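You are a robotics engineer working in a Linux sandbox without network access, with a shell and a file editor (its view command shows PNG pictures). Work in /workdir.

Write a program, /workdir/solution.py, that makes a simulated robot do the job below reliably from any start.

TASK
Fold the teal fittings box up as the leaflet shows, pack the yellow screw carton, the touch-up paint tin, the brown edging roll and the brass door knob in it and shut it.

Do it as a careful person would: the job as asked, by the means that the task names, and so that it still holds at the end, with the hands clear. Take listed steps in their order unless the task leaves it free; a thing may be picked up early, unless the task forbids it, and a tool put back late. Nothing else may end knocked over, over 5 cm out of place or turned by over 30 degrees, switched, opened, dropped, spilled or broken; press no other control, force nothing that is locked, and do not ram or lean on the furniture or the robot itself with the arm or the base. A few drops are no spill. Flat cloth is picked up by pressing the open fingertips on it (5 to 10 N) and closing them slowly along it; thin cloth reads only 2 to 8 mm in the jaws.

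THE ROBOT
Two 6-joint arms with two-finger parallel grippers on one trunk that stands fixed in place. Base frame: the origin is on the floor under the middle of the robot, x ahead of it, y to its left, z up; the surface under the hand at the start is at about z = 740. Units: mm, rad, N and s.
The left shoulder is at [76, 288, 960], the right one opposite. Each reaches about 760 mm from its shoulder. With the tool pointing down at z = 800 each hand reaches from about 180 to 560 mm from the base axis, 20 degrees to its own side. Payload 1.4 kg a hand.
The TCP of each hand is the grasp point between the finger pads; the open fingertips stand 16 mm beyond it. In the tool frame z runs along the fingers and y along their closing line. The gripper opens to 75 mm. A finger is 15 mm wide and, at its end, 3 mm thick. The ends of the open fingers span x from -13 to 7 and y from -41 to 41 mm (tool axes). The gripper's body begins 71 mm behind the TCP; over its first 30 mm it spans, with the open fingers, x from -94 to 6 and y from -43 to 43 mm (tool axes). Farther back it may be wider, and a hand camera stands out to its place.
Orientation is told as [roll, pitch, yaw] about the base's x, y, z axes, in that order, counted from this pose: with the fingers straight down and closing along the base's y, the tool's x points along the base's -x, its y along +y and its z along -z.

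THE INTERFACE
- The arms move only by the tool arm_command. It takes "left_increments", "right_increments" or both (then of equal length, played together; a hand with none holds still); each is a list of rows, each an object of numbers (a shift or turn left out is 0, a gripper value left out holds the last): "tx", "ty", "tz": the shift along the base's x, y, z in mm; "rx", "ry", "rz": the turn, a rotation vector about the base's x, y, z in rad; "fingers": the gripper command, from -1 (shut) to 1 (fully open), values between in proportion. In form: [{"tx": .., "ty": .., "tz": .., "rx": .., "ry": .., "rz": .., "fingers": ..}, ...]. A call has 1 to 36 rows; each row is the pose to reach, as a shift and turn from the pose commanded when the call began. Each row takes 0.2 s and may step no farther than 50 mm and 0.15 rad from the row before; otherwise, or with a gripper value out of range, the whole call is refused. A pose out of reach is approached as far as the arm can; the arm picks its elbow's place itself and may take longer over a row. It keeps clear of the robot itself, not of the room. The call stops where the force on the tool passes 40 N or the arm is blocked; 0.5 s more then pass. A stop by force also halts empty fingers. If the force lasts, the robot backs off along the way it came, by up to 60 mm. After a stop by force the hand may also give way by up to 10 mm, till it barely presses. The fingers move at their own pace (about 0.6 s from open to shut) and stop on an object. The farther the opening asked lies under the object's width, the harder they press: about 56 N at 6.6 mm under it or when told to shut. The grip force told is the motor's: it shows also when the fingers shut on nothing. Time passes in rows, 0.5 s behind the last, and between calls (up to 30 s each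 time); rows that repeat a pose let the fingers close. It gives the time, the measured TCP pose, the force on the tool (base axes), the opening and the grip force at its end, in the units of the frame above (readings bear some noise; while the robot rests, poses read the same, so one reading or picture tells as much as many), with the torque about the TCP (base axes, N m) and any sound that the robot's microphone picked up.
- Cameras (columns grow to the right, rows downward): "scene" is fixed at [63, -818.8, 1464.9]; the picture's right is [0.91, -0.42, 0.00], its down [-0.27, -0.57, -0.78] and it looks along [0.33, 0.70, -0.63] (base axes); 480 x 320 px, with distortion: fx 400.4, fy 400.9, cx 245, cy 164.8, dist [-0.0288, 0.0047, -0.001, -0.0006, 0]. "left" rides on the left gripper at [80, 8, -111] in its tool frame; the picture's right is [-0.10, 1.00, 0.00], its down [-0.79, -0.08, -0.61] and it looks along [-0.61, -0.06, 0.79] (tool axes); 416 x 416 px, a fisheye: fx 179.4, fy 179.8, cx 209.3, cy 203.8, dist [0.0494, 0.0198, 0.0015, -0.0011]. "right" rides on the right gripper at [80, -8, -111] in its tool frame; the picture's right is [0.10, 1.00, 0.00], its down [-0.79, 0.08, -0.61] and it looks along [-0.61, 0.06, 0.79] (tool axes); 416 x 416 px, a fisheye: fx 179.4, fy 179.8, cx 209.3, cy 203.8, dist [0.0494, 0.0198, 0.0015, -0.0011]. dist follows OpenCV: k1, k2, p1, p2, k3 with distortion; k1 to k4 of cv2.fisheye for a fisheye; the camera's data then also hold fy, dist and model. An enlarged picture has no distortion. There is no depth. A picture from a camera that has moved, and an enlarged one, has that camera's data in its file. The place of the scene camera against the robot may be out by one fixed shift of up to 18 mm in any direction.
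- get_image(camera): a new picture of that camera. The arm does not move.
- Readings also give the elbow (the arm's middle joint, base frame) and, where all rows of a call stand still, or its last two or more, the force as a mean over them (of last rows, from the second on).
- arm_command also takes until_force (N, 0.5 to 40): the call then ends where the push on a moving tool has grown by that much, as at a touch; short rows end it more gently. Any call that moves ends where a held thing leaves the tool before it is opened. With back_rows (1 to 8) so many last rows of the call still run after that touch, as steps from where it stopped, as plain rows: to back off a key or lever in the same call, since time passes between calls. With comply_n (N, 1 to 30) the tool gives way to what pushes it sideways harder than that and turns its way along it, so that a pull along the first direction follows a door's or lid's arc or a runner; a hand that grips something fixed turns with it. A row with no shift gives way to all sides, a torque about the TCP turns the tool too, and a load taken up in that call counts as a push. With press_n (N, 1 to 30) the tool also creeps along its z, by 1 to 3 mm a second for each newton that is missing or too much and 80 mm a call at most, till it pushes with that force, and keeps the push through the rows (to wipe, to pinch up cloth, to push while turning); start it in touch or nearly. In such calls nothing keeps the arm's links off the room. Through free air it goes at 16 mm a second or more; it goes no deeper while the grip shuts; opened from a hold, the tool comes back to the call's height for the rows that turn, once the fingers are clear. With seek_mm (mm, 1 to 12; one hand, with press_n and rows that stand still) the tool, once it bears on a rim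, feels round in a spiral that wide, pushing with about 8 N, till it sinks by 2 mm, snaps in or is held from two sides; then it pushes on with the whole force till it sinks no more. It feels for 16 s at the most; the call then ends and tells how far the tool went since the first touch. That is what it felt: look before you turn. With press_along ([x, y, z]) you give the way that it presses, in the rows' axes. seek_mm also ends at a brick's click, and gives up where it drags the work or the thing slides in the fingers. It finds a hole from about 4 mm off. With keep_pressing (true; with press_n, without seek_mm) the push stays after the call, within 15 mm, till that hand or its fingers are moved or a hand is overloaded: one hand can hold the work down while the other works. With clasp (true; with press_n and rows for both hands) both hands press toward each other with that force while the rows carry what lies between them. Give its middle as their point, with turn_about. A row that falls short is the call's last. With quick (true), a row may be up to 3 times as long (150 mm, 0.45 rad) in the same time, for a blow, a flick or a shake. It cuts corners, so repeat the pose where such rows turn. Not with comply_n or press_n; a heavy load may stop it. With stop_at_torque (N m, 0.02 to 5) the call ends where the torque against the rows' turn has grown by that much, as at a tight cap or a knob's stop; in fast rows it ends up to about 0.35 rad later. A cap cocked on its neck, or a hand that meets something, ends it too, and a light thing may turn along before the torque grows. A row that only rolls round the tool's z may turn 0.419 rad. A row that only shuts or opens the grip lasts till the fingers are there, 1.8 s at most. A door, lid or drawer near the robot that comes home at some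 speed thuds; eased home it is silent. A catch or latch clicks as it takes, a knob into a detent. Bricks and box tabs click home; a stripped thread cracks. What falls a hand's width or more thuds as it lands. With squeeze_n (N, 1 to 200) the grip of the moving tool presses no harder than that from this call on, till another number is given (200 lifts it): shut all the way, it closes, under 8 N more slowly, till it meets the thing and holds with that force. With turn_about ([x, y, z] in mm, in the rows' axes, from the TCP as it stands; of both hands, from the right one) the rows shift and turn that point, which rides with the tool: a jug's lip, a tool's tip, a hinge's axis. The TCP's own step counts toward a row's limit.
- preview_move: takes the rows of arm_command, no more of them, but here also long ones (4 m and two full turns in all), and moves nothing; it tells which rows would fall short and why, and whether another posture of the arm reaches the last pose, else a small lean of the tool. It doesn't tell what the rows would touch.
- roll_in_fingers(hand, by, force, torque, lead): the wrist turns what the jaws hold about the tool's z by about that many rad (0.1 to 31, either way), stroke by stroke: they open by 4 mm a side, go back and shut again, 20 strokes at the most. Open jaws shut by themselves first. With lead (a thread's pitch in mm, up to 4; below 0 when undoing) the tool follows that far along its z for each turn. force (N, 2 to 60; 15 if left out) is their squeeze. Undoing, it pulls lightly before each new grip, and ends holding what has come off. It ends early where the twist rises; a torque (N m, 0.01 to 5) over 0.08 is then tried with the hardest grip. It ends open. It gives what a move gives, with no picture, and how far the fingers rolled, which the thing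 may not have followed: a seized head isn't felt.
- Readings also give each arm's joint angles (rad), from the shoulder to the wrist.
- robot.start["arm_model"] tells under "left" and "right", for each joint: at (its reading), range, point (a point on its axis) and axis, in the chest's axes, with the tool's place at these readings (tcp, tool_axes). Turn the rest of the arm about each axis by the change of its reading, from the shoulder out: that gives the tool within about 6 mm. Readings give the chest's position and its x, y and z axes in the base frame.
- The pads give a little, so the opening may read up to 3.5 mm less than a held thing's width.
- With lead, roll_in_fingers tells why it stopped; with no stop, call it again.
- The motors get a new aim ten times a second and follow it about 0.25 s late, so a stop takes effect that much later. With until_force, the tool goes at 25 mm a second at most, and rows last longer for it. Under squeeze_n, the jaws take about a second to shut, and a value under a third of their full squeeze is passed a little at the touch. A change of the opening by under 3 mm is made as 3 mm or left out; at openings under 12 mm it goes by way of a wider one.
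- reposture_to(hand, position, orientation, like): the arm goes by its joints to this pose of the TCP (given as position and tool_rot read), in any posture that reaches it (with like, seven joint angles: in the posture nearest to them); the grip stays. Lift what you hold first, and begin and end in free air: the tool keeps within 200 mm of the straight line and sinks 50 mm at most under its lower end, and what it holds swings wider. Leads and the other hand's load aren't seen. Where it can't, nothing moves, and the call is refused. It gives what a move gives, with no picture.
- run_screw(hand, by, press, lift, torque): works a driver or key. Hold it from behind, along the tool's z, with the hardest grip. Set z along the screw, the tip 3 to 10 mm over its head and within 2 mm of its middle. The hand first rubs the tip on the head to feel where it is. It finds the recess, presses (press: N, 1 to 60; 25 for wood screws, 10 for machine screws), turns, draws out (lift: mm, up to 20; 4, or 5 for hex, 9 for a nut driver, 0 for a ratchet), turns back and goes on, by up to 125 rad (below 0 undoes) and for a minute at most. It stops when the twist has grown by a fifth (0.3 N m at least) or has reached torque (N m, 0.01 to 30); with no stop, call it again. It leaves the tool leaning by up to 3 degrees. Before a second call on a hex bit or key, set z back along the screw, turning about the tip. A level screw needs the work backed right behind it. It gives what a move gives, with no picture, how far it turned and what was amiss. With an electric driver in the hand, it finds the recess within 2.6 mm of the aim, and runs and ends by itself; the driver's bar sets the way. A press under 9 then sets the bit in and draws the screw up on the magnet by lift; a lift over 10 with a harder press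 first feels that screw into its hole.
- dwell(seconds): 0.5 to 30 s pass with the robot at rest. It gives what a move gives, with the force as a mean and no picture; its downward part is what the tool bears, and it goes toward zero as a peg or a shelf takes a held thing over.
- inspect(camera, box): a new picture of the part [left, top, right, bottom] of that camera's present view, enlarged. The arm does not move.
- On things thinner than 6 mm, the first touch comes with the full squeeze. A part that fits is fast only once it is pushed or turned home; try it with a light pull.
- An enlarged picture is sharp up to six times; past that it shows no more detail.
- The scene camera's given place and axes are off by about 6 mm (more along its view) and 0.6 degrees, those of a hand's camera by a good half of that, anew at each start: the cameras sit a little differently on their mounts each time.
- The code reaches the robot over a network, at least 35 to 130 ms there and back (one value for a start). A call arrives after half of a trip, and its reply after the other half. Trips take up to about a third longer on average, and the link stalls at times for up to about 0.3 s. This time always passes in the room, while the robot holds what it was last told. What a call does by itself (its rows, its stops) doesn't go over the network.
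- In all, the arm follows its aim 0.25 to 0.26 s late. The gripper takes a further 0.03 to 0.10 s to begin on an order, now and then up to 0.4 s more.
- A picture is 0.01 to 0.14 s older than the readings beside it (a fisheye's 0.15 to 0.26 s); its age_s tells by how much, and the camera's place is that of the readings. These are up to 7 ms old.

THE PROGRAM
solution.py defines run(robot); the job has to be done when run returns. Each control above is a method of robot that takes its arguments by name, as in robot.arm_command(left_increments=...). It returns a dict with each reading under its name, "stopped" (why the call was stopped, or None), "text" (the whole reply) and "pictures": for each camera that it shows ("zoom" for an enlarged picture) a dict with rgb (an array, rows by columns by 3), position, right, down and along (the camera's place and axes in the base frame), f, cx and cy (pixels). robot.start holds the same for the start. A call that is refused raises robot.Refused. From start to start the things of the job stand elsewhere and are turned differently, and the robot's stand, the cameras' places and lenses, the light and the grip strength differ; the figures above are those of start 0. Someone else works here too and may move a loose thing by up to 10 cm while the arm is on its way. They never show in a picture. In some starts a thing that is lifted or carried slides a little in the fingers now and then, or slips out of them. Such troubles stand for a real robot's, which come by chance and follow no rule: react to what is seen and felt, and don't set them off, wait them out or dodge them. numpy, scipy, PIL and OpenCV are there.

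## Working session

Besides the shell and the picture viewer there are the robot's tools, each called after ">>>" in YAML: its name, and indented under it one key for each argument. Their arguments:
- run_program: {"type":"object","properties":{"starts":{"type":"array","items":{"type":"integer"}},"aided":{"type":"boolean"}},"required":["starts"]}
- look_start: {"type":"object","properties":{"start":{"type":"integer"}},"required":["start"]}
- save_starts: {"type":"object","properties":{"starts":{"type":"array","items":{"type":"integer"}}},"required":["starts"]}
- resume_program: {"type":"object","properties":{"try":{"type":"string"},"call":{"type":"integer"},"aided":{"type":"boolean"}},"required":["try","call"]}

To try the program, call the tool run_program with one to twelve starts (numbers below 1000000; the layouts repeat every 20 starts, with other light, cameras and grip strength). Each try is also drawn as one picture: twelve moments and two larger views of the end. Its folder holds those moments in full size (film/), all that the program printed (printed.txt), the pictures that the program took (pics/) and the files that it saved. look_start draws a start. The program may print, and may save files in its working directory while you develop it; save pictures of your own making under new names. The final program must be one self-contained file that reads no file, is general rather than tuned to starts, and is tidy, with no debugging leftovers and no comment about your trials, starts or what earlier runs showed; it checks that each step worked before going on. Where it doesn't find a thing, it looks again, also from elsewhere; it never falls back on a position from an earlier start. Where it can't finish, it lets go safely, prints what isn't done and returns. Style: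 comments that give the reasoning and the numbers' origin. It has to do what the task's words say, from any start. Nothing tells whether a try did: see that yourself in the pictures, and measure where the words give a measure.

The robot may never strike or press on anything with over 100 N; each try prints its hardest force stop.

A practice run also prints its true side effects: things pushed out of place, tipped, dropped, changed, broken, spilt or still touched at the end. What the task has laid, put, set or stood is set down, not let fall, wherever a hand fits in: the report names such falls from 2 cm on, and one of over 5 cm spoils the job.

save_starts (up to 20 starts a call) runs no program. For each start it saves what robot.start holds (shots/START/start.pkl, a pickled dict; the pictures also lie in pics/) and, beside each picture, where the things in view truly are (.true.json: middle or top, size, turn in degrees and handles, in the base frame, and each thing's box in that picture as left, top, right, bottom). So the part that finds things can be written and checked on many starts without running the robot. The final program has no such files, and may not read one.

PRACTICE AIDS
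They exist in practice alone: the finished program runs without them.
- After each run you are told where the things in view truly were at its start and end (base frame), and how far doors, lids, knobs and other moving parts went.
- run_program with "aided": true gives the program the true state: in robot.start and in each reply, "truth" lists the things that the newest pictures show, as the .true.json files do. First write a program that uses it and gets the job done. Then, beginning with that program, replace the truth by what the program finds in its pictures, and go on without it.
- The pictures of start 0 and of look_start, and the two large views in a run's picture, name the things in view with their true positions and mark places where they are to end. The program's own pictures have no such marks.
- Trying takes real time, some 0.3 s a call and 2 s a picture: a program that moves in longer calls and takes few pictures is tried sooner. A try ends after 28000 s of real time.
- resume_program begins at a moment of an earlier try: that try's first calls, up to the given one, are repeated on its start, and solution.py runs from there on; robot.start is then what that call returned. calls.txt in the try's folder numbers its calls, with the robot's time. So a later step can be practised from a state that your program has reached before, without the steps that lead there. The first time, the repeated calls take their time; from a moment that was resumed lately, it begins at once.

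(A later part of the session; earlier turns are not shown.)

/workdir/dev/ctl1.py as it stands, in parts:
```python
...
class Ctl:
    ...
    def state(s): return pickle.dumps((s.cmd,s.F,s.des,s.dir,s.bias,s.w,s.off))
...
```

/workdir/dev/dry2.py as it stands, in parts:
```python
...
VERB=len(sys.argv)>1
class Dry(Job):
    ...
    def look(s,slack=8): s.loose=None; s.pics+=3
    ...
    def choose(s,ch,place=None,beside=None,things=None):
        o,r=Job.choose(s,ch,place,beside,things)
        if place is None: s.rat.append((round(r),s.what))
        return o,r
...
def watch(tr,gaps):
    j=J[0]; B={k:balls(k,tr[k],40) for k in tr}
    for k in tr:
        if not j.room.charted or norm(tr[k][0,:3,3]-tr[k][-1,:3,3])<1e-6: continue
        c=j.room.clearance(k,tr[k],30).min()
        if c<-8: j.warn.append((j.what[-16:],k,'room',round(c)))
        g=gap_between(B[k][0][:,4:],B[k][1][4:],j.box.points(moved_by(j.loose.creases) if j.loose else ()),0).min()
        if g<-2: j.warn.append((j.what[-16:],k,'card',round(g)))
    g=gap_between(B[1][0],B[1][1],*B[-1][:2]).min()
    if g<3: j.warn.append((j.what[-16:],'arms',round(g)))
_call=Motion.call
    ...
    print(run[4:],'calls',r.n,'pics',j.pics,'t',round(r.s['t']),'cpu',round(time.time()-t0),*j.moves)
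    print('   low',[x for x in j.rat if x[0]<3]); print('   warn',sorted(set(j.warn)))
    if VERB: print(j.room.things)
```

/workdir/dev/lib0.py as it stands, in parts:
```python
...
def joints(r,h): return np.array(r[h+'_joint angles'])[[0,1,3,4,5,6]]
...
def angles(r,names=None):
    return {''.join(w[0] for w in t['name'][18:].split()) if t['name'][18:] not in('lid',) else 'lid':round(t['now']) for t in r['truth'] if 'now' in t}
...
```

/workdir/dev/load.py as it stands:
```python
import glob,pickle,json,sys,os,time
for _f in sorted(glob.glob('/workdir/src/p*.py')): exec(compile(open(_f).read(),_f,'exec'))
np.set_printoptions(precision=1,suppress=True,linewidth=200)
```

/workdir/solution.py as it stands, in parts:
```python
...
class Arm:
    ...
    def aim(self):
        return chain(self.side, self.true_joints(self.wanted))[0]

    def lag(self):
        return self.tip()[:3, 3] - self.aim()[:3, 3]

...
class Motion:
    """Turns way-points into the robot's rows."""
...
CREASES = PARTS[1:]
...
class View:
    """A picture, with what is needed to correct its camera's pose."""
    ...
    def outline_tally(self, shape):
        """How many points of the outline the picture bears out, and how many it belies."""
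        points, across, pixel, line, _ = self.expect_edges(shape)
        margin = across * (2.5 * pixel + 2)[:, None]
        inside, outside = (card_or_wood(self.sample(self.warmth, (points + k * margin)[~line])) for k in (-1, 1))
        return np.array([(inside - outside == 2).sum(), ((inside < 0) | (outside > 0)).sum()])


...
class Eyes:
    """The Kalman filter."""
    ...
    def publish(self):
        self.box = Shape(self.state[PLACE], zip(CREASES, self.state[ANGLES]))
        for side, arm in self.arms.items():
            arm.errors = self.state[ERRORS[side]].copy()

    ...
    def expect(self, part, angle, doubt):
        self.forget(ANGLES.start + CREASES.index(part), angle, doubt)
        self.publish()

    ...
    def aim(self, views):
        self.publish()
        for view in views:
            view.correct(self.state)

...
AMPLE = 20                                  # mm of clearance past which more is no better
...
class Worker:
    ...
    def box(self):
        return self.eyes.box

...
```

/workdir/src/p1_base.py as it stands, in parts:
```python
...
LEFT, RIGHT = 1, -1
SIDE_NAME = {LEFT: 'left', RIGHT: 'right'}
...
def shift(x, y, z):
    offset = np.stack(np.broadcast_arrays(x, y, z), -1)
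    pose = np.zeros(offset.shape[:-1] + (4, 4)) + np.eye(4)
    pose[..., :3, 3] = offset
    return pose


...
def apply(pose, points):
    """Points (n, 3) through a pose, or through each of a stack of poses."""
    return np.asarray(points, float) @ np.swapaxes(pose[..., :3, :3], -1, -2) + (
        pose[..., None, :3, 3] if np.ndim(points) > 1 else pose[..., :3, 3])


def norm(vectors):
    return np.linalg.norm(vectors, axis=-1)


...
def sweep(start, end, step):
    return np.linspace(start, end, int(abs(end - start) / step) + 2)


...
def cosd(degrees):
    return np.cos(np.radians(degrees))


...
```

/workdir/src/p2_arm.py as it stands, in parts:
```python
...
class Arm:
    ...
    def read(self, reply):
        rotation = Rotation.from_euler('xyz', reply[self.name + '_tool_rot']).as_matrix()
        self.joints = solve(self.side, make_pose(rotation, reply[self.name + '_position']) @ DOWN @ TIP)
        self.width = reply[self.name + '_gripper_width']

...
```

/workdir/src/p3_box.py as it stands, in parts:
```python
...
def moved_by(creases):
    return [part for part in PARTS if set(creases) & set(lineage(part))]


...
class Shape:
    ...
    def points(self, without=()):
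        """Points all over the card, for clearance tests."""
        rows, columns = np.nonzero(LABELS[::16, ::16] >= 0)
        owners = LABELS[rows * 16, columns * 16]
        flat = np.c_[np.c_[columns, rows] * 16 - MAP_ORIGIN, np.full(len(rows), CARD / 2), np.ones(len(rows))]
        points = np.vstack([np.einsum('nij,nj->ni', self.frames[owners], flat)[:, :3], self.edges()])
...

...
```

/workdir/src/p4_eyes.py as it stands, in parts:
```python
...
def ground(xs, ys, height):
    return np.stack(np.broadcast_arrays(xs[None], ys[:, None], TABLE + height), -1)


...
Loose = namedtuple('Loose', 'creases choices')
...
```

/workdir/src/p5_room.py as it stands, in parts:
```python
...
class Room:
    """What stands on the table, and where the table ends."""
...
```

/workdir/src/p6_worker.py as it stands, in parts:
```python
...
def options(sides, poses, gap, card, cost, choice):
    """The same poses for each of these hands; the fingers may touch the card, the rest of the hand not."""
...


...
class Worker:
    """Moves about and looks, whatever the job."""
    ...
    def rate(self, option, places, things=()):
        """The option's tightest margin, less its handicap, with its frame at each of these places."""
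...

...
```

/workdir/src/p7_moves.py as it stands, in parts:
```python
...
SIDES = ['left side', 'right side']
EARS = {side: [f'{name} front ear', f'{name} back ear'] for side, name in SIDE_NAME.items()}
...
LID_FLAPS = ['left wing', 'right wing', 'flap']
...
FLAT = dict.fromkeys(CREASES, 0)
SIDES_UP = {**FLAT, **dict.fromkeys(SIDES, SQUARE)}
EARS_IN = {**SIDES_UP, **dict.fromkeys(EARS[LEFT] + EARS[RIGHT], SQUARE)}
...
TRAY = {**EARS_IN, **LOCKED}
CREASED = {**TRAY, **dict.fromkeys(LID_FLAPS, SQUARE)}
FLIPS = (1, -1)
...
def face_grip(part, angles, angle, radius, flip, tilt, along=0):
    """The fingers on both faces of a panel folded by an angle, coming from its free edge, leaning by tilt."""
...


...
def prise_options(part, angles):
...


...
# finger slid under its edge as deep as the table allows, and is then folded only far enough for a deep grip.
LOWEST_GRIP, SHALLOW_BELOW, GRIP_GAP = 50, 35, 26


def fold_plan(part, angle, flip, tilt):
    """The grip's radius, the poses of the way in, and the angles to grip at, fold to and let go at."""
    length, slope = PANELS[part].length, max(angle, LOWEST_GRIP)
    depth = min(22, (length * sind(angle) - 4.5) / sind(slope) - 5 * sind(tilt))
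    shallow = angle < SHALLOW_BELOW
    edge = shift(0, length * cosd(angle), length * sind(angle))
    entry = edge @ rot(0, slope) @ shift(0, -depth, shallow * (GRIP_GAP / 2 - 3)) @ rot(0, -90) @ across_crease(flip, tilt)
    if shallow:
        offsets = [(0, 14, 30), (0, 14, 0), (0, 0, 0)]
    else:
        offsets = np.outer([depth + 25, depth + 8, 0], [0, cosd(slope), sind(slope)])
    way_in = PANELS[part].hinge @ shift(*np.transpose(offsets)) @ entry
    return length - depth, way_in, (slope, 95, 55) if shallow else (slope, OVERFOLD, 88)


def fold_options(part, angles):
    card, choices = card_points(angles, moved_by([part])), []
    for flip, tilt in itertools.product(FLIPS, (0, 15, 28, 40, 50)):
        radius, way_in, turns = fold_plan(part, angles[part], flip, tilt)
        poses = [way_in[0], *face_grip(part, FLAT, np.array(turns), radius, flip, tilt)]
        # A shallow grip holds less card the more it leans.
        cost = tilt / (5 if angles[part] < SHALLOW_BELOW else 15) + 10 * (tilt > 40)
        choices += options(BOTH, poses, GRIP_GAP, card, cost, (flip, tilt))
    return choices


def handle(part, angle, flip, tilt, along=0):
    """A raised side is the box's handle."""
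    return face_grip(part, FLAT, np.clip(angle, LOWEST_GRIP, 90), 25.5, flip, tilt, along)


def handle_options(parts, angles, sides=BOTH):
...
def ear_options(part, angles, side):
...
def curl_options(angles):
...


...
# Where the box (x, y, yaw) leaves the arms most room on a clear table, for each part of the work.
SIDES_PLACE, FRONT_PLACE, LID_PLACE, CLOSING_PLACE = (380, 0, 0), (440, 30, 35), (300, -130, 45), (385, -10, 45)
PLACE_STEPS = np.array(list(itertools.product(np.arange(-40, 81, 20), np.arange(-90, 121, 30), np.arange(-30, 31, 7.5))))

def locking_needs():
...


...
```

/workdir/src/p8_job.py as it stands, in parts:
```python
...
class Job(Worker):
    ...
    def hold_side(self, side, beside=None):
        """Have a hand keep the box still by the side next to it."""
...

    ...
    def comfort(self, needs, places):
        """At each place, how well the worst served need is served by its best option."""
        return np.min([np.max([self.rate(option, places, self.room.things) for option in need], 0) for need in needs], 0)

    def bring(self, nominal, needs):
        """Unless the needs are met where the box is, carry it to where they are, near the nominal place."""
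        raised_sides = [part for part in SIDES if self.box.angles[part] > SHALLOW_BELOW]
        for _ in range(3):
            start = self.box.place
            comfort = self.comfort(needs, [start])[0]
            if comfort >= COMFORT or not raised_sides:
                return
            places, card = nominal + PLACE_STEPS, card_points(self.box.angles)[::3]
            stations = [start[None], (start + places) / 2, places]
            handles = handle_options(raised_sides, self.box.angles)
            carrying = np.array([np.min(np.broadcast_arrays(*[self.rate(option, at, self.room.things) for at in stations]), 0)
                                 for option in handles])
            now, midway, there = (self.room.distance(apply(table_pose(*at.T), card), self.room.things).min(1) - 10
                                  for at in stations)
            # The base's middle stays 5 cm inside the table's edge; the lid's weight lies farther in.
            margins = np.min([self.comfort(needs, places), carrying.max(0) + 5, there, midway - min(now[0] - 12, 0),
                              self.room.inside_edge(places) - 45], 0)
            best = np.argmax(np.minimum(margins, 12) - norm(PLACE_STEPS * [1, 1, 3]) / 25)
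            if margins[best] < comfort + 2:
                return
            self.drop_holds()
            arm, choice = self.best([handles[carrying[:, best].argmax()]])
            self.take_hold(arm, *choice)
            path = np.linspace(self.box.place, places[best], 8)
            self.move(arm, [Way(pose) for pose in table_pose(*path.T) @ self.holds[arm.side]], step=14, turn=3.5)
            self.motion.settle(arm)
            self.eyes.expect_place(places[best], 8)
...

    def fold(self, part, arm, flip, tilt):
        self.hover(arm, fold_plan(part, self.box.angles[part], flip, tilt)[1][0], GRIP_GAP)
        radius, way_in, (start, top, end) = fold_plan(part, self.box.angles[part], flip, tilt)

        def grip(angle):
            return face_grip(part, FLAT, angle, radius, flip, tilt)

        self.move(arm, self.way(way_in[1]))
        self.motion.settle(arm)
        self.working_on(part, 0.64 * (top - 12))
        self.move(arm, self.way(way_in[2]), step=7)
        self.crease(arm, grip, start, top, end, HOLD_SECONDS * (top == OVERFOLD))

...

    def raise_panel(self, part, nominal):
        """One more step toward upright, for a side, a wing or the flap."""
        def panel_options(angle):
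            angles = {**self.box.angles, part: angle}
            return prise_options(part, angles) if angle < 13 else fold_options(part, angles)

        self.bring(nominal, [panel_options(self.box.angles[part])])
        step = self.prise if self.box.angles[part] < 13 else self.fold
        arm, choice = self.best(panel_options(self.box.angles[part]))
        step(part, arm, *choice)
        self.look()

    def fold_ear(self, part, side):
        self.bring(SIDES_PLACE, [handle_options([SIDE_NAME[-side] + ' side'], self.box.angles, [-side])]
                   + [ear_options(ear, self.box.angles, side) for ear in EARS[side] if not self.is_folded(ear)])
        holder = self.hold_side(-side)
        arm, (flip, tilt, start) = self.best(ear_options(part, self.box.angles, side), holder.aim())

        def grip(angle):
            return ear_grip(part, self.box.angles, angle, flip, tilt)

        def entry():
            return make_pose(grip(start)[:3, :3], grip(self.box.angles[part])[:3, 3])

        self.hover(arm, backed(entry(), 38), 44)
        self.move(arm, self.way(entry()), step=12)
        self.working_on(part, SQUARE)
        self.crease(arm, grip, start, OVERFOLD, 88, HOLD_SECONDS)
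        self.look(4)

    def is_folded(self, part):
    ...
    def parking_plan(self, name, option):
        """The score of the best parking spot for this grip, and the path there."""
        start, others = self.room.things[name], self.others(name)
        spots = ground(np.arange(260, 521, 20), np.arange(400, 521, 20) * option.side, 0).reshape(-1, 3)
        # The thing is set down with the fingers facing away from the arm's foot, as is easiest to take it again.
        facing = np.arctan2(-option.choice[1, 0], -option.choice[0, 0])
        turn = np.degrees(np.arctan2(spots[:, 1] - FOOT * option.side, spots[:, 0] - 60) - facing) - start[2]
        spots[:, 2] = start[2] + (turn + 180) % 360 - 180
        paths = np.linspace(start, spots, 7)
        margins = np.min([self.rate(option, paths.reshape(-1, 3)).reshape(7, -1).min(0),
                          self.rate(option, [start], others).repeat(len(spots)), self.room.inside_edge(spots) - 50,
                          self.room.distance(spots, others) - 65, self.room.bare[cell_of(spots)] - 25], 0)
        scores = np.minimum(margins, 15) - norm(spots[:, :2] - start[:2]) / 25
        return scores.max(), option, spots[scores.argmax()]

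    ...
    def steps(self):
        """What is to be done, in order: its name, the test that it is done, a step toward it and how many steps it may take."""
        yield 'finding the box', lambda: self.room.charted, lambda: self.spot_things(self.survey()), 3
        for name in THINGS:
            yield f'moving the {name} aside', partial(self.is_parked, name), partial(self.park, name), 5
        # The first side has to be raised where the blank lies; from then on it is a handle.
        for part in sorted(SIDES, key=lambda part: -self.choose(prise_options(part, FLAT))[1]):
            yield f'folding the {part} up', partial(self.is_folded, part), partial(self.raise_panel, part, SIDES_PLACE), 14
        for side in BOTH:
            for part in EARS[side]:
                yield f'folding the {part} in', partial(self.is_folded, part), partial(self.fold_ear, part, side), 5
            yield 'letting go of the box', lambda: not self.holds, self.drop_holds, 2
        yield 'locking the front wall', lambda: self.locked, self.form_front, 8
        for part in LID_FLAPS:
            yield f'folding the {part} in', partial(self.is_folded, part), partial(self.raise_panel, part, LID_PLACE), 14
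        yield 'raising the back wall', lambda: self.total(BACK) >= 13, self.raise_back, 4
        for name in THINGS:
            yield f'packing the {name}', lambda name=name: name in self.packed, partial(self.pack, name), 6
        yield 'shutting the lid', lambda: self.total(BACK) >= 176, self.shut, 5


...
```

```bash
cd /workdir && python3 - <<'E'
f='src/p8_job.py'; s=open(f).read()
s=s.replace('''        spots = ground(np.arange(260, 521, 20), np.arange(400, 521, 20) * option.side, 0).reshape(-1, 3)
''','''        spots = ground(np.arange(340, 521, 20), np.arange(400, 521, 20) * option.side, 0).reshape(-1, 3)
''')
open(f,'w').write(s)
E
python3 dev/dry2.py 0
```

```text
start0 calls 357 pics 179 t 805 cpu 20 left side up[380, 0, 8] left side up[380, 30, 0] left front e[380, 0, 8] right front [360, 30, 0] locking the [480, 30, 20] left wing in[300, -130, 45] right wing i[260, -130, 30] right wing i[280, -100, 15] flap in[300, -130, 45] raising the [385, -10, 45]
   low []
   warn [('he right wing in', -1, 'card', -9)]
{}
```

```bash
cd /workdir && sed -i 's/itertools.product(FLIPS, (0, 15, 28, 40, 50))/itertools.product(FLIPS, (0, 15, 25, 32, 38, 44, 50))/; s|cost = tilt / (5 if angles\[part\] < SHALLOW_BELOW else 15) + 10 \* (tilt > 40)|cost = tilt / 6 + max(tilt - 38, 0) if angles[part] < SHALLOW_BELOW else tilt / 25|' src/p7_moves.py && cat > dev/v3.py <<'E'
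exec(open('dev/rep.py').read())
w=Worker.__new__(Worker); w.room=Room()
def pn(part,angles): return [prise_options(part, angles)] + [fold_options(part, {**angles, part: angle}) for angle in (17, 46)]
ST={'sides':((400,0,0),[n for p in SIDES for n in pn(p,FLAT)]),
'ears':((400,0,0),[ear_options(e,SIDES_UP,s) for s in BOTH for e in EARS[s]]),
'left ears':((400,0,0),[ear_options(e,SIDES_UP,1) for e in EARS[1]]+[handle_options(SIDES[1:],SIDES_UP,[-1])]),
'front':((450,30,30),[curl_options(EARS_IN)]+locking_needs()),
'lw':((330,-90,45),pn('left wing',TRAY)),'rw':((330,-90,45),pn('right wing',TRAY)),'flap':((330,-90,45),pn('flap',CREASED)),
'lid':((330,-90,45),[n for p in LID_FLAPS for n in pn(p,CREASED)])}
for k,(nom,needs) in ST.items():
    P=np.array(list(itertools.product(np.arange(-60,61,20),np.arange(-120,121,30),np.arange(-45,46,7.5))))+nom
    S=np.array([np.max([w.rate(o,P) for o in n if o.free-o.cost>-5],0) for n in needs]); s=S.min(0)
    print(k)
    for x in np.unique(P[:,0]):
        k=np.nonzero(P[:,0]==x)[0]; k=k[np.argsort(-s[k],kind='stable')[:5]]
        if s[k[0]]>-10: print('   ',x,' | '.join(f'{P[i,1]:.0f} {P[i,2]:.0f}: {s[i]:.0f}' for i in k),S[:,k[0]].round())
E
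python3 dev/v3.py
```

```text
sides
    340.0 0 0: 7 | -90 -8: 3 | 90 8: 3 | -120 -8: -1 | 120 8: -1 [19. 20.  7. 19. 20.  7.]
    360.0 0 0: 19 | -60 -8: 12 | 60 8: 12 | -30 0: 9 | 30 0: 9 [19. 20. 19. 19. 20. 19.]
    380.0 -120 8: 19 | 0 0: 19 | 120 -8: 19 | -90 8: 17 | -30 0: 17 [19. 20. 19. 19. 20. 19.]
    400.0 -120 15: 19 | 120 -15: 19 | -120 8: 19 | -90 15: 19 | 0 0: 19 [19. 20. 19. 19. 20. 20.]
    420.0 -120 15: 19 | 120 -15: 19 | -90 15: 19 | 90 -15: 19 | 0 0: 18 [19. 20. 19. 19. 20. 20.]
    440.0 -90 15: 19 | 90 -15: 19 | -120 15: 18 | -120 22: 18 | -90 22: 18 [19. 20. 19. 19. 20. 19.]
    460.0 -120 15: 18 | -120 22: 18 | -90 22: 18 | -60 22: 18 | 60 -22: 18 [19. 18. 19. 19. 18. 19.]
ears
    340.0 0 0: 1 | -30 0: -4 | 30 0: -4 | -90 0: -11 | -60 0: -11 [ 1. 20.  1. 20.]
    360.0 -30 0: 5 | 0 0: 5 | 30 0: 5 | 90 8: 0 | -90 -8: 0 [13. 20.  5.  7.]
    380.0 0 0: 12 | 30 0: 2 | -30 0: 2 | -60 -8: -5 | 60 8: -5 [12. 12. 12. 12.]
    400.0 -30 0: -2 | 30 0: -2 | 0 0: -6 | -60 0: -12 | 60 0: -12 [16.  3. 14. -2.]
    420.0 0 0: -9 | 30 0: -18 | -30 0: -18 | 120 -45: -22 | -120 45: -22 [17. -9. 17. -9.]
left ears
    340.0 -90 -8: 11 | -120 -8: 11 | -120 0: 3 | -60 -8: 2 | -90 0: 1 [11. 11. 19.]
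    360.0 -120 0: 13 | -90 0: 13 | -60 0: 13 | -30 0: 13 | -90 -8: 6 [13. 18. 19.]
    380.0 -120 8: 16 | -90 8: 15 | -120 0: 15 | -90 0: 15 | -60 0: 15 [16. 18. 19.]
    400.0 -120 8: 18 | -90 8: 18 | -60 8: 18 | -90 45: 17 | -60 45: 17 [18. 18. 19.]
    420.0 -120 22: 19 | -90 22: 19 | -60 22: 19 | -30 22: 19 | -30 8: 18 [19. 19. 19.]
    440.0 -120 30: 19 | -120 38: 19 | -120 45: 19 | -90 30: 19 | -90 38: 19 [19. 19. 19.]
    460.0 -60 45: 19 | -30 38: 19 | -30 45: 19 | 0 38: 19 | 0 45: 19 [20. 20. 19.]
front
    390.0 60 45: -3 | 60 52: -5 | 90 45: -6 | 30 45: -6 | 0 45: -7 [-3. 20.  7.]
    410.0 30 45: 8 | 60 38: 3 | 60 45: 3 | 30 38: 1 | 0 38: -1 [ 8.  9. 20.]
    430.0 30 38: 7 | 30 45: 4 | 60 30: 3 | 30 30: 3 | 90 30: 1 [ 7. 20. 20.]
    450.0 30 22: 10 | 0 38: 9 | 30 30: 4 | -30 38: 3 | 0 30: 2 [10. 20. 20.]
    470.0 0 22: 8 | -30 30: 8 | 30 22: 8 | 60 22: 5 | 30 15: 5 [ 8. 20. 20.]
    490.0 30 15: 14 | 60 15: 14 | 60 8: 14 | 90 8: 14 | -60 22: 9 [14. 20. 20.]
    510.0 30 15: 3 | -60 30: -1 | -30 22: -9 | 60 15: -9 | -30 38: -9 [ 3. 20.  4.]
lw
    270.0 -210 30: 19 | -210 38: 19 | -180 38: 19 | -180 30: 19 | -150 30: 19 [19. 20. 19.]
    290.0 -210 30: 19 | -210 38: 19 | -180 38: 19 | -180 30: 19 | -150 30: 19 [19. 20. 19.]
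    310.0 -210 38: 19 | -210 45: 19 | -180 38: 19 | -180 45: 19 | -150 45: 19 [19. 20. 19.]
    330.0 -210 38: 19 | -210 45: 19 | -180 45: 19 | -210 52: 19 | -180 38: 19 [19. 20. 19.]
    350.0 -210 45: 19 | -210 52: 19 | -210 60: 19 | -180 38: 19 | -180 45: 19 [19. 20. 19.]
    370.0 -210 45: 19 | -210 52: 19 | -210 60: 19 | -180 45: 19 | -180 52: 19 [19. 20. 19.]
    390.0 -210 30: 16 | -210 38: 16 | -180 38: 16 | -210 45: 16 | -210 52: 16 [17. 16. 19.]
rw
    270.0 -210 0: 19 | -180 0: 19 | -150 0: 19 | -150 8: 19 | -120 0: 19 [19. 20. 19.]
    290.0 -180 0: 19 | -150 0: 19 | -120 0: 19 | -90 0: 19 | -210 0: 18 [19. 20. 19.]
    310.0 -120 0: 19 | -210 0: 18 | -210 8: 18 | -180 0: 18 | -180 8: 18 [19. 20. 19.]
    330.0 -210 0: 18 | -180 0: 18 | -180 8: 18 | -150 0: 18 | -150 8: 18 [19. 18. 19.]
    350.0 -210 0: 18 | -180 0: 18 | -150 0: 18 | -120 8: 18 | -210 8: 16 [19. 18. 19.]
    370.0 -210 0: 16 | -210 8: 16 | -180 0: 16 | -180 8: 16 | -150 8: 16 [19. 16. 19.]
    390.0 -210 0: 16 | -180 0: 16 | -150 0: 16 | -150 8: 16 | -120 0: 16 [17. 16. 19.]
flap
    270.0 -210 60: 19 | -180 60: 19 | -180 68: 19 | -150 60: 19 | -150 68: 19 [19. 20. 19.]
    290.0 -180 60: 19 | -180 68: 19 | -150 60: 19 | -150 68: 19 | -150 75: 19 [19. 20. 19.]
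    310.0 -180 68: 19 | -150 68: 19 | -150 75: 19 | -120 68: 19 | -120 75: 19 [19. 20. 19.]
    330.0 -180 68: 19 | -150 68: 19 | -150 75: 19 | -120 68: 19 | -120 75: 19 [19. 20. 19.]
    350.0 -150 68: 19 | -150 75: 19 | -120 68: 19 | -120 75: 19 | -120 82: 19 [19. 20. 19.]
    370.0 -150 75: 19 | -120 75: 19 | -120 82: 19 | -90 75: 19 | -90 82: 19 [19. 20. 19.]
    390.0 -120 75: 19 | -120 82: 19 | -90 75: 19 | -90 82: 19 | -90 90: 19 [19. 20. 19.]
lid
    270.0 -150 38: 13 | -120 38: 13 | -90 38: 13 | -60 38: 8 | -180 38: 8 [19. 20. 19. 19. 16. 19. 19. 14. 13.]
    290.0 -180 45: 15 | -150 45: 15 | -120 45: 15 | -90 45: 15 | -60 45: 14 [19. 20. 18. 19. 15. 16. 19. 16. 15.]
    310.0 -210 45: 8 | -210 52: 8 | -180 45: 8 | -180 52: 8 | -150 45: 8 [19. 20. 19. 19. 14.  8. 17. 15. 13.]
    330.0 -150 45: 8 | -120 45: 8 | -90 45: 8 | -210 45: 6 | -180 45: 6 [19. 20. 19. 17. 14.  8. 19. 14.  9.]
```

```bash
cd /workdir && python3 - <<'E'
def sub(f,a,b):
    s=open(f).read(); assert s.count(a)==1,(f,a,s.count(a)); open(f,'w').write(s.replace(a,b))
f='src/p8_job.py'
sub(f,'''    def bring(self, nominal, needs):
        """Unless the needs are met where the box is, carry it to where they are, near the nominal place."""''',
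'''    def bring(self, nominal, needs, ahead=()):
        """Unless the needs are met where the box is, carry it to where they are, and if possible those ahead too."""''')
sub(f,'''            best = np.argmax(np.minimum(margins, 12) - norm(PLACE_STEPS * [1, 1, 3]) / 25)
''','''            later = np.clip(self.comfort(ahead, places), -8, 12) if ahead else 0
            best = np.argmax(2 * np.minimum(margins, 10) + later - norm(PLACE_STEPS * [1, 1, 3]) / 20)
''')
a='''    def raise_panel(self, part, nominal):'''
s=open(f).read(); i=s.index(a); j=s.index('        holder = self.hold_side(-side)')
s=s[:i]+'''    def work_ahead(self, parts):
        """The needs of the steps that are left for these parts."""
        needs = []
        for part in (part for part in parts if not self.is_folded(part)):
            if part.endswith('ear'):
                needs.append(ear_options(part, SIDES_UP, LEFT if part in EARS[LEFT] else RIGHT))
            else:
                needs += [panel_options(part, {**self.box.angles, part: angle}) for angle in (0, 17, 46)
                          if angle > self.box.angles[part] - 10]
        return needs

    def raise_panel(self, part, nominal, group):
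        """One more step toward upright, for a side, a wing or the flap."""
        self.bring(nominal, [panel_options(part, self.box.angles)], self.work_ahead(group))
        step = self.prise if self.box.angles[part] < PRISE_BELOW else self.fold
        arm, choice = self.best(panel_options(part, self.box.angles))
        step(part, arm, *choice)
        self.look()

    def fold_ear(self, part, side):
        self.bring(SIDES_PLACE, [handle_options([SIDE_NAME[-side] + ' side'], self.box.angles, [-side])]
                   + self.work_ahead(EARS[side]), self.work_ahead(EARS[-side]))
'''+s[j:]
s=s.replace("partial(self.raise_panel, part, SIDES_PLACE), 14","\\\n                partial(self.raise_panel, part, SIDES_PLACE, SIDES + EARS[LEFT] + EARS[RIGHT]), 14")
s=s.replace("partial(self.raise_panel, part, LID_PLACE), 14","\\\n                partial(self.raise_panel, part, LID_PLACE, LID_FLAPS), 14")
open(f,'w').write(s)
f='src/p7_moves.py'
sub(f,'''def handle(part,''','''def panel_options(part, angles):
    return (prise_options if angles[part] < PRISE_BELOW else fold_options)(part, angles)


def handle(part,''')
sub(f,'LOWEST_GRIP, SHALLOW_BELOW, GRIP_GAP = 50, 35, 26','LOWEST_GRIP, PRISE_BELOW, SHALLOW_BELOW, GRIP_GAP = 50, 13, 35, 26')
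sub(f,'(380, 0, 0), (440, 30, 35), (300, -130, 45), (385, -10, 45)','(380, 0, 0), (430, 30, 38), (290, -120, 45), (385, -10, 45)')
sub(f,'np.arange(-40, 81, 20)','np.arange(-30, 91, 15)')
E
python3 dev/dry2.py
```

```text
start0 calls 332 pics 159 t 756 cpu 28 left side up[365, 30, 0] locking the [445, 30, 23] left wing in[260, -120, 38] right wing i[260, -60, 45] raising the [385, -10, 45]
   low []
   warn [('g the front wall', -1, 'room', -11)]
start12 calls 329 pics 161 t 759 cpu 28 left side up[380, 0, 0] locking the [445, 30, 23] left wing in[350, -120, 45] right wing i[350, -120, 38] flap in[350, -120, 52] shutting the[385, -10, 45]
   low []
   warn [('ding the flap in', 1, 'card', -6), ('ding the flap in', 1, 'card', -4), ('g the front wall', -1, 'room', -11), ('he right wing in', -1, 'card', -17), ('he right wing in', -1, 'card', -16), ('he right wing in', -1, 'card', -11), ('the left wing in', -1, 'card', -19), ('the left wing in', -1, 'card', -18), ('the left wing in', -1, 'card', -8)]
start14 calls 317 pics 153 t 713 cpu 24 right front [380, 0, -8] locking the [445, 30, 23] left wing in[335, -120, 45] shutting the[385, -10, 45]
   low []
   warn [('g the front wall', -1, 'room', -11), ('he right wing in', -1, 'card', -18), ('he right wing in', -1, 'card', -14), ('he right wing in', -1, 'card', -11), ('the left wing in', -1, 'card', -11)]
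start15 calls 310 pics 151 t 699 cpu 26 left side up[380, 0, 0] locking the [445, 30, 23] left wing in[290, -90, 45] raising the [385, -10, 45]
   low []
   warn [('g the front wall', -1, 'room', -11), ('he right wing in', -1, 'card', -12)]
start16 calls 320 pics 153 t 721 cpu 25 left front e[365, 90, 8] locking the [445, 0, 38] left wing in[275, -90, 38] raising the [385, -10, 45]
   low []
   warn [('he right wing in', -1, 'card', -7), ('left back ear in', 'arms', -1), ('left back ear in', 'arms', 0), ('ng go of the box', 'arms', -2)]
start17 calls 317 pics 153 t 710 cpu 24 left side up[380, 0, 0] locking the [445, 30, 23] left wing in[290, -60, 45] raising the [385, -10, 45]
   low [(-9, 'moving the door knob aside')]
   warn [('g the front wall', -1, 'room', -11), ('he right wing in', -1, 'card', -19), ('he right wing in', -1, 'card', -17), ('he right wing in', -1, 'card', -11)]
start2 calls 346 pics 167 t 800 cpu 34 right side u[365, 90, 8] locking the [445, 30, 23] left wing in[290, -120, 45] right wing i[275, -120, 45] right wing i[260, -60, 15] flap in[290, -120, 45] raising the [385, -10, 45]
   low []
   warn [('g the front wall', -1, 'room', -11), ('left back ear in', 'arms', -1), ('left back ear in', 'arms', 0), ('ng go of the box', 'arms', -2)]
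start3 calls 309 pics 151 t 684 cpu 23 right front [380, 0, 0] locking the [445, 30, 23] left wing in[305, -90, 45] raising the [385, -10, 45]
   low []
   warn [('g the front wall', -1, 'room', -11), ('he right wing in', -1, 'card', -19), ('he right wing in', -1, 'card', -16), ('he right wing in', -1, 'card', -11)]
start7 calls 330 pics 159 t 743 cpu 27 left side up[365, 90, 8] locking the [445, 30, 23] left wing in[290, -120, 45] right wing i[260, 0, 60] raising the [385, -10, 45]
   low []
   warn [('g the front wall', -1, 'room', -11), ('he right wing in', -1, 'card', -15), ('he right wing in', -1, 'card', -7), ('left back ear in', 'arms', -1), ('left back ear in', 'arms', 0), ('ng go of the box', 'arms', -2)]
start8 calls 319 pics 153 t 725 cpu 25 left front e[365, 30, 0] locking the [445, 30, 23] left wing in[290, -120, 45] raising the [385, -10, 45]
   low []
   warn [('g the front wall', -1, 'room', -11), ('he right wing in', -1, 'card', -8)]
```

```bash
cd /workdir && python3 - <<'E'
def sub(f,a,b):
    s=open(f).read(); assert s.count(a)==1,(f,a,s.count(a)); open(f,'w').write(s.replace(a,b))
f='src/p7_moves.py'
sub(f,'def fold_plan(part, angle, flip, tilt):','def fold_plan(part, angle, flip, tilt, along):')
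sub(f,'edge = shift(0, length * cosd(angle)','edge = shift(along, length * cosd(angle)')
sub(f,'''    for flip, tilt in itertools.product(FLIPS, (0, 15, 25, 32, 38, 44, 50)):
        radius, way_in, turns = fold_plan(part, angles[part], flip, tilt)
        poses = [way_in[0], *face_grip(part, FLAT, np.array(turns), radius, flip, tilt)]
''','''    for flip, tilt, along in itertools.product(FLIPS, (0, 15, 25, 32, 38, 44), (0, -16, 16)):
        radius, way_in, (start, top, _) = fold_plan(part, angles[part], flip, tilt, along)
        poses = [way_in[0], *face_grip(part, FLAT, sweep(start, top, 25), radius, flip, tilt, along)]
''')
sub(f,"choices += options(BOTH, poses, GRIP_GAP, card, cost, (flip, tilt))","choices += options(BOTH, poses, GRIP_GAP, card, cost + abs(along) / 8, (flip, tilt, along))")
f='src/p8_job.py'
sub(f,'def fold(self, part, arm, flip, tilt):','def fold(self, part, arm, *choice):')
s=open(f).read(); s=s.replace('fold_plan(part, self.box.angles[part], flip, tilt)','fold_plan(part, self.box.angles[part], *choice)').replace('face_grip(part, FLAT, angle, radius, flip, tilt)','face_grip(part, FLAT, angle, radius, *choice)'); open(f,'w').write(s)
sub(f,'''        return np.min([np.max([self.rate(option, places, self.room.things) for option in need], 0) for need in needs], 0)''',
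'''        worst = np.full(len(places), float(AMPLE))
        for need in needs:
            best = np.full(len(places), -200.0)
            for option in sorted(need, key=lambda option: option.cost - option.free):
                # Only where it might do better than the options before it, and it would matter.
                open_ = best < np.minimum(worst, option.free - option.cost) - 1
                if open_.any():
                    best[open_] = np.maximum(best[open_], self.rate(option, np.array(places)[open_], self.room.things))
            worst = np.minimum(worst, best)
        return worst''')
E
python3 dev/dry2.py 12 14 17 2
```

```text
start12 calls 317 pics 153 t 718 cpu 32 left side up[380, 0, 0] locking the [445, 30, 23] left wing in[350, -120, 45] shutting the[385, -10, 45]
   low []
   warn [('ding the flap in', 1, 'card', -6), ('ding the flap in', 1, 'card', -3), ('g the front wall', -1, 'room', -11), ('he right wing in', -1, 'card', -17), ('he right wing in', -1, 'card', -16), ('he right wing in', -1, 'card', -11), ('the left wing in', -1, 'card', -19), ('the left wing in', -1, 'card', -18), ('the left wing in', -1, 'card', -8)]
{}
start14 calls 317 pics 153 t 712 cpu 27 right front [380, 0, -8] locking the [445, 30, 23] left wing in[335, -120, 45] shutting the[385, -10, 45]
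   low []
   warn [('g the front wall', -1, 'room', -11), ('he right wing in', -1, 'card', -18), ('he right wing in', -1, 'card', -14), ('he right wing in', -1, 'card', -11), ('the left wing in', -1, 'card', -11)]
{}
start17 calls 317 pics 153 t 710 cpu 28 right side u[380, 0, 0] locking the [445, 30, 23] left wing in[275, -90, 45] raising the [385, -10, 45]
   low [(-9, 'moving the door knob aside')]
   warn [('g the front wall', -1, 'room', -11), ('he right wing in', -1, 'card', -9)]
{}
start2 calls 346 pics 167 t 800 cpu 37 left side up[365, 90, 8] locking the [445, 30, 23] left wing in[290, -120, 45] right wing i[275, -120, 45] right wing i[260, -60, 15] flap in[290, -120, 45] raising the [385, -10, 45]
   low []
   warn [('g the front wall', -1, 'room', -11), ('left back ear in', 'arms', -1), ('left back ear in', 'arms', 0), ('ng go of the box', 'arms', -2)]
{}
```

```bash
cd /workdir && python3 - <<'E'
f='dev/dry2.py'; s=open(f).read()
s=s.replace("""        if g<-2: j.warn.append((j.what[-16:],k,'card',round(g)))""","""        if g<-2:
            P=j.box.points(moved_by(j.loose.creases) if j.loose else ()); d=norm(B[k][0][:,4:,None]-P)-B[k][1][4:,None]; a,b,c=np.unravel_index(d.argmin(),d.shape)
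            j.warn.append((j.what[-16:],k,'card',round(g),f'{sys._getframe(4).f_code.co_name}/{sys._getframe(7).f_code.co_name} row {a}/{len(d)} ball {b+4} at {apply(np.linalg.inv(j.box.pose),P[c]).round()}'))""")
s=s.replace("print('   warn',sorted(set(j.warn)))","print('   warn',*sorted(set(j.warn)),sep='\\n     ')")
s=s.replace("if place is None: s.rat.append((round(r),s.what))","if place is None: s.rat.append((round(r),s.what[-20:],o.choice))")
s=s.replace("if x[0]<3]","if x[0]<(12 if VERB else 3)]")
open(f,'w').write(s)
E
python3 dev/dry2.py 12
```

```text
start12 calls 317 pics 153 t 718 cpu 30 left side up[380, 0, 0] locking the [445, 30, 23] left wing in[350, -120, 45] shutting the[385, -10, 45]
   low [(11, 'the left back ear in', (1, np.float64(90.0), np.float64(0.0))), (11, 'he right back ear in', (-1, np.float64(90.0), np.float64(0.0))), (11, 'ng the right wing in', (-1, 22)), (11, 'ng the right wing in', (-1, 22)), (4, 'ng the right wing in', (-1, 44, 0)), (6, 'ng the right wing in', (-1, 38, 16)), (9, 'folding the flap in', (1, 32, -16))]
   warn
     ('ding the flap in', 1, 'card', -6, 'send/prise row 0/14 ball 7 at [148.  94.  27.]')
     ('ding the flap in', 1, 'card', -6, 'send/prise row 4/5 ball 7 at [148.  94.  27.]')
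     ('ding the flap in', 1, 'card', -3, 'send/prise row 0/13 ball 7 at [164.  95.  37.]')
     ('ding the flap in', 1, 'card', -3, 'send/prise row 6/7 ball 7 at [164.  95.  37.]')
     ('g the front wall', -1, 'room', -11)
     ('he right wing in', -1, 'card', -17, 'send/prise row 1/8 ball 14 at [ 40. -97.  49.]')
     ('he right wing in', -1, 'card', -16, 'send/prise row 6/7 ball 14 at [ 47. -97.  50.]')
     ('he right wing in', -1, 'card', -11, 'send/prise row 0/6 ball 14 at [ 40. -97.  33.]')
     ('he right wing in', -1, 'card', -11, 'send/prise row 0/7 ball 14 at [ 40. -97.  33.]')
     ('the left wing in', -1, 'card', -19, 'send/prise row 1/6 ball 14 at [31. 97. 50.]')
     ('the left wing in', -1, 'card', -19, 'send/prise row 1/7 ball 14 at [31. 97. 50.]')
     ('the left wing in', -1, 'card', -18, 'send/prise row 2/8 ball 14 at [31. 97. 50.]')
     ('the left wing in', -1, 'card', -18, 'send/prise row 3/8 ball 14 at [31. 97. 50.]')
     ('the left wing in', -1, 'card', -8, 'send/prise row 6/7 ball 14 at [47. 97. 50.]')
{}
```

```bash
cd /workdir && cat > dev/devlog.py <<'E'

# ======== dev harness (not part of the final program)
import pickle, sys, os, time, glob
np.set_printoptions(precision=1,suppress=True,linewidth=200,legacy='1.25')
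CFG=dict(resume=None,override=False,stop=None,verbose=True)
N=[0]; TRUTH={}; TRACKS=[]; CK={}; JOB=[]; PICS={}; LAST={}
SHORT={p:''.join(w[0] for w in p.split()) for p in CREASES}; SHORT.update({'lid':'lid','flap':'flap'})
def note_truth(r):
    for t in r.get('truth',[]):
        TRUTH[t['name'].replace('teal fittings box ','').replace('lid wing','wing').replace('lid flap','flap')]=(N[0],t)
def tang(p): return TRUTH[p][1]['now'] if p in TRUTH else np.nan
def tplace():
    if 'teal fittings box' not in TRUTH: return np.full(3,np.nan)
    b=TRUTH['teal fittings box'][1]; return np.array([*b['centre'][:2],(b['yaw']+270)%360-180])
def say(*a):
    if CFG['verbose']: print(N[0],*a)
    with open('full.txt','a') as f: print(N[0],*a,file=f)
def quiet(*a):
    with open('full.txt','a') as f: print(N[0],*a,file=f)
def ints(x): return ','.join('%.0f'%v for v in x)
def caller():
    f=sys._getframe(2); names=[]
    while f:
        if f.f_code.co_name not in('call','send','move','_logged','<listcomp>','until','run','_until','_run','<genexpr>','_track','_picture'): names.append(f.f_code.co_name)
        if f.f_code.co_name=='run': break
        f=f.f_back
    return '<'.join(names[:3])
_call=Motion.call
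def _logged(self,name,**kw):
    r=_call(self,name,**kw); N[0]+=1; note_truth(r); LAST['r']=r
    odd=[l for l in r['text'].split('\n') if l and not l.startswith(('stops so far','t:','left_','right_','chest','left joints','right joints'))]
    if name=='arm_command' and JOB:
        j=JOB[0]; inv=np.linalg.inv(j.box.pose)
        for a in self.arms.values():
            if a.name+'_increments' in kw:
                quiet(caller(),a.name[0],ints(apply(inv,a.aim()[:3,3])),'lag',ints(inv[:3,:3]@a.lag()),'F',ints(inv[:3,:3]@r[a.name+'_contact_force']),'w%.1f'%a.width,
                      ' '.join(f'{SHORT[p]}{tang(p)}' for p in (j.loose.creases if j.loose else ()) if TRUTH.get(p,(0,))[0]==N[0]))
        if odd: say('!!',caller(),[o[:130] for o in odd])
    return r
Motion.call=_logged
_vinit=View.__init__
def _view(self,picture,gains,arm=None):
    _vinit(self,picture,gains,arm); self.n=N[0]
    PICS[N[0]]=(dict(picture),gains,arm and (arm.side,arm.joints.copy(),arm.sense.copy()),{k:v[1] for k,v in TRUTH.items()})
View.__init__=_view
_track0=Eyes.track
def _track(self,views,slack,loose=None):
    rec=dict(n=N[0],state=self.state.copy(),cov=self.covariance.copy(),views=[v.n for v in views],slack=slack,loose=loose and (loose.creases,np.array(loose.choices)),
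             truth={p:tang(p) for p in CREASES},tplace=tplace(),who=caller()); before=self.box.place
    ok=_track0(self,views,slack,loose); rec['after']=self.state.copy(); TRACKS.append(rec)
    tally=sum(v.outline_tally(self.box) for v in views); A=self.box.angles
    bad=[p for p in CREASES if abs(A[p]-tang(p))>(5 if p not in FRONT+BACK else 9) and TRUTH[p][0]>=views[0].n]
    show=[p for p in CREASES if p in bad or (loose and p in loose.creases)]
    (say if bad or not ok or loose else quiet)('see',rec['who'],'OK' if ok else 'NO',ints(tally),'at',ints(self.box.place),'by',ints(self.box.place-before),'err',ints(self.box.place-tplace()),
        *[f'{SHORT[p]} {A[p]:.0f}/{tang(p)}'+'*'*(p in bad) for p in show])
    if CFG['override']:
        for p in bad: self.expect(p,tang(p),2)
        return True
    return ok
Eyes.track=_track
def dump(j):
    plain=lambda o,skip=():{k:v for k,v in vars(o).items() if k not in skip}
    return pickle.dumps(dict(arms={s:plain(a) for s,a in j.arms.items()},clicks=j.motion.clicks,state=j.eyes.state,cov=j.eyes.covariance,room=plain(j.room),
        job=plain(j,('motion','arms','eyes','room','scene','loose','carried')),loose=j.loose and tuple(j.loose),scene=PICS[0],truth=TRUTH))
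def restore(j,blob):
    d=pickle.loads(blob)
    for s,a in j.arms.items(): vars(a).update(d['arms'][s])
    j.motion.clicks=d['clicks']; j.eyes.state,j.eyes.covariance=d['state'],d['cov']; j.eyes.publish(); vars(j.room).update(d['room']); vars(j).update(d['job'])
    j.loose=d['loose'] and Loose(*d['loose']); TRUTH.update(d['truth'])
class Halt(BaseException): pass
_until0=Job.until
def _until(self,what,done,step,tries):
    if LAST.get('skip'):
        if what!=LAST['skip']: return
        LAST['skip']=None
    if CFG['stop'] and CFG['stop'] in what: raise Halt
    def stepped():
        CK[N[0]]=(what,dump(self)); (quiet if LAST.get('what')==what else say)('--',what); LAST['what']=what; step()
    _until0(self,what,done,stepped,tries)
Job.until=_until
_jinit=Job.__init__
def _init(self,robot):
    note_truth(robot.start)
    if CFG['resume']:
        run,call=CFG['resume']; what,blob=pickle.load(open(glob.glob(f'/workdir/runs/{run}_*/ck.pkl' if len(run)==3 else f'/workdir/runs/{run}/ck.pkl')[0],'rb'))[call]
        robot.start.setdefault('pictures',{}); robot.start['pictures']={'scene':pickle.loads(blob)['scene'][0]}
        _jinit(self,robot); restore(self,blob); N[0]=call; LAST['skip']=what
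    else: _jinit(self,robot)
    JOB.append(self)
Job.__init__=_init
_pin0=pinpoint
def pinpoint(mark,view,near,floor=0):
    p,c=_pin0(mark,view,near,floor)
    if caller().split('<')[0]!='spot': quiet('pinpoint',caller(),ints(p),'off',ints((p-near)[:2]),'%.2f'%c)
    return p,c
_run=run
def run(robot):
    t0=time.time()
    try: _run(robot)
    except Halt: print('halted')
    finally:
        print('calls',N[0],'real',round(time.time()-t0),'sim',LAST['r'].get('t'),'truth',' '.join(f'{SHORT[p]}{tang(p)}' for p in CREASES) if TRUTH else '')
        pickle.dump(CK,open('ck.pkl','wb')); pickle.dump((TRACKS,PICS),open('tracks.pkl','wb'))
E
cat > src/build.sh <<'E'
# sh src/build.sh            -> the final program;  sh src/build.sh "override=True" -> with the dev harness
cd /workdir; cat src/p*.py > solution.py; [ $# -gt 0 ] && { cat dev/devlog.py; echo "CFG.update(dict($1))"; } >> solution.py; python3 -m py_compile solution.py
E
sh src/build.sh "override=True"
```

```text
(no output)
```

>>> run_program:
  starts: [0]
  aided: true

```text
start 0: the program ran to its end; ended at 259 s after 117 calls; force stops 0; side effects: none; picture: runs/040_start0/film.png
truly, at the start (base frame, mm): teal fittings box middle [331.0, -7.0, 741.0], turned -71.0 degrees; yellow screw carton middle [284.0, 270.0, 752.0], turned -108.0 degrees; teal fittings box inside top [332.0, -6.0, 743.0], turned -71.0 degrees; touch-up paint tin middle [196.0, 156.0, 755.0], turned -155.0 degrees; brown edging roll middle [515.0, -183.0, 751.0], turned -89.0 degrees; brass door knob middle [278.0, -347.0, 753.0], turned 77.0 degrees; teal fittings box left side middle [292.0, 108.0, 741.0], turned to 0.0 degrees (shut 90.0, open 0.0); teal fittings box left back ear middle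 [387.0, 140.0, 741.0], turned to 0.0 degrees (shut 90.0, open 0.0); teal fittings box back wall middle [426.0, 26.0, 741.0], turned to -0.0 degrees (shut 90.0, open 0.0); teal fittings box left front ear middle [195.0, 75.0, 741.0], turned to -0.0 degrees (shut 90.0, open 0.0); teal fittings box right front ear middle [272.0, -153.0, 741.0], turned to -0.0 degrees (shut 90.0, open 0.0); teal fittings box front wall middle [235.0, -39.0, 741.0], turned to -0.0 degrees (shut 90.0, open 0.0); teal fittings box right side middle [369.0, -121.0, 741.0], turned to 0.0 degrees (shut 90.0, open 0.0); teal fittings box wall top middle [209.0, -47.0, 741.0], turned to -0.0 degrees (shut 90.0, open 0.0); teal fittings box left lid wing middle [484.0, 162.0, 741.0], turned to 0.0 degrees (shut 90.0, open 0.0); teal fittings box lid middle [517.0, 56.0, 741.0], turned to 0.0 degrees (shut 90.0, open 0.0)
truly, at the end (base frame, mm): teal fittings box middle [331.0, -7.0, 741.0], turned -71.0 degrees; yellow screw carton middle [338.0, 396.0, 752.0], turned -161.0 degrees; teal fittings box inside top [332.0, -6.0, 743.0], turned -71.0 degrees; touch-up paint tin middle [196.0, 156.0, 755.0], turned -155.0 degrees; brown edging roll middle [515.0, -183.0, 751.0], turned -89.0 degrees; brass door knob middle [278.0, -347.0, 753.0], turned 77.0 degrees; teal fittings box right front ear middle [272.0, -153.0, 741.0], turned to -0.0 degrees (shut 90.0, open 0.0); teal fittings box left back ear middle [387.0, 140.0, 741.0], turned to 0.0 degrees (shut 90.0, open 0.0); teal fittings box right side middle [369.0, -121.0, 741.0], turned to 0.0 degrees (shut 90.0, open 0.0); teal fittings box left lid wing middle [484.0, 162.0, 741.0], turned to 0.0 degrees (shut 90.0, open 0.0); teal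 fittings box left side middle [292.0, 108.0, 741.0], turned to 0.0 degrees (shut 90.0, open 0.0); fittings box leaflet middle [682.0, -353.0, 873.0], turned -91.0 degrees; teal fittings box left front ear middle [195.0, 75.0, 741.0], turned to -0.0 degrees (shut 90.0, open 0.0); teal fittings box right back ear middle [464.0, -89.0, 741.0], turned to 0.0 degrees (shut 90.0, open 0.0); teal fittings box inner wall middle [184.0, -56.0, 741.0], turned to 0.0 degrees (shut 90.0, open 0.0); teal fittings box wall top middle [209.0, -47.0, 741.0], turned to -0.0 degrees (shut 90.0, open 0.0)
truly, parts that move: teal fittings box left side turns from 90 (shut) to 0 (open) degrees: 0 at the start, 0 to 0 on the way, 0 at the end; teal fittings box left back ear turns from 90 (shut) to 0 (open) degrees: 0 at the start, 0 to 0 on the way, 0 at the end; teal fittings box back wall turns from 90 (shut) to 0 (open) degrees: -0 at the start, -0 to -0 on the way, -0 at the end; teal fittings box left front ear turns from 90 (shut) to 0 (open) degrees: -0 at the start, -0 to -0 on the way, -0 at the end; teal fittings box right front ear turns from 90 (shut) to 0 (open) degrees: -0 at the start, -0 to -0 on the way, -0 at the end; teal fittings box front wall turns from 90 (shut) to 0 (open) degrees: -0 at the start, -0 to -0 on the way, -0 at the end; teal fittings box right side turns from 90 (shut) to 0 (open) degrees: 0 at the start, 0 to 0 on the way, 0 at the end; teal fittings box wall top turns from 90 (shut) to 0 (open) degrees: -0 at the start, -0 to -0 on the way, -0 at the end
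0 -- finding the box
57 -- moving the screw carton aside
71 -- moving the paint tin aside
75 !! pick<park<stepped ["right hand out of reach, approached as far as the arm can: row 2 (row 2: the arm would meet the robot's body; short by 5.0 mm and "]
moving the paint tin aside: a pose was out of reach
76 !! release_all<recover ["right hand out of reach, approached as far as the arm can: row 1 (row 1: the arm would meet the robot's body; short by 10.0 mm and"]
moving the paint tin aside: a pose was out of reach
95 !! pick<park<stepped ["right hand out of reach, approached as far as the arm can: row 1 (row 1: the arm would meet the robot's body; short by 23.0 mm and"]
moving the paint tin aside: a pose was out of reach
96 !! release_all<recover ["right hand out of reach, approached as far as the arm can: row 1 (row 1: the arm would meet the robot's body; short by 10.0 mm and"]
moving the paint tin aside: a pose was out of reach
113 !! settle<pick<park ["right hand out of reach, approached as far as the arm can: row 1 (row 1: the arm would meet the robot's body; short by 7.0 mm and "]
moving the paint tin aside: a pose was out of reach
Not done: moving the paint tin aside, moving the edging roll aside, moving the door knob aside, folding the right side up, folding the left side up, folding the left front ear in, folding the left back ear in, letting go of the box, folding the right front ear in, folding the right back ear in, letting go of the box, locking the front wall, folding the left wing in, folding the right wing in, folding the flap in, raising the back wall, packing the screw carton, packing the paint tin, packing the edging roll, packing the door knob, shutting the lid
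114 !! release_all ["right hand out of reach, approached as far as the arm can: row 1 (row 1: the arm would meet the robot's body; short by 6.0 mm and "]
letting go: a pose was out of reach
calls 117 real 359 sim 258.9 truth fw-0.0 wt-0.0 iw0.0 bw-0.0 lid0.0 flap0.0 ls0.0 lfe-0.0 lbe0.0 lw0.0 rs0.0 rfe-0.0 rbe0.0 rw0.0
```

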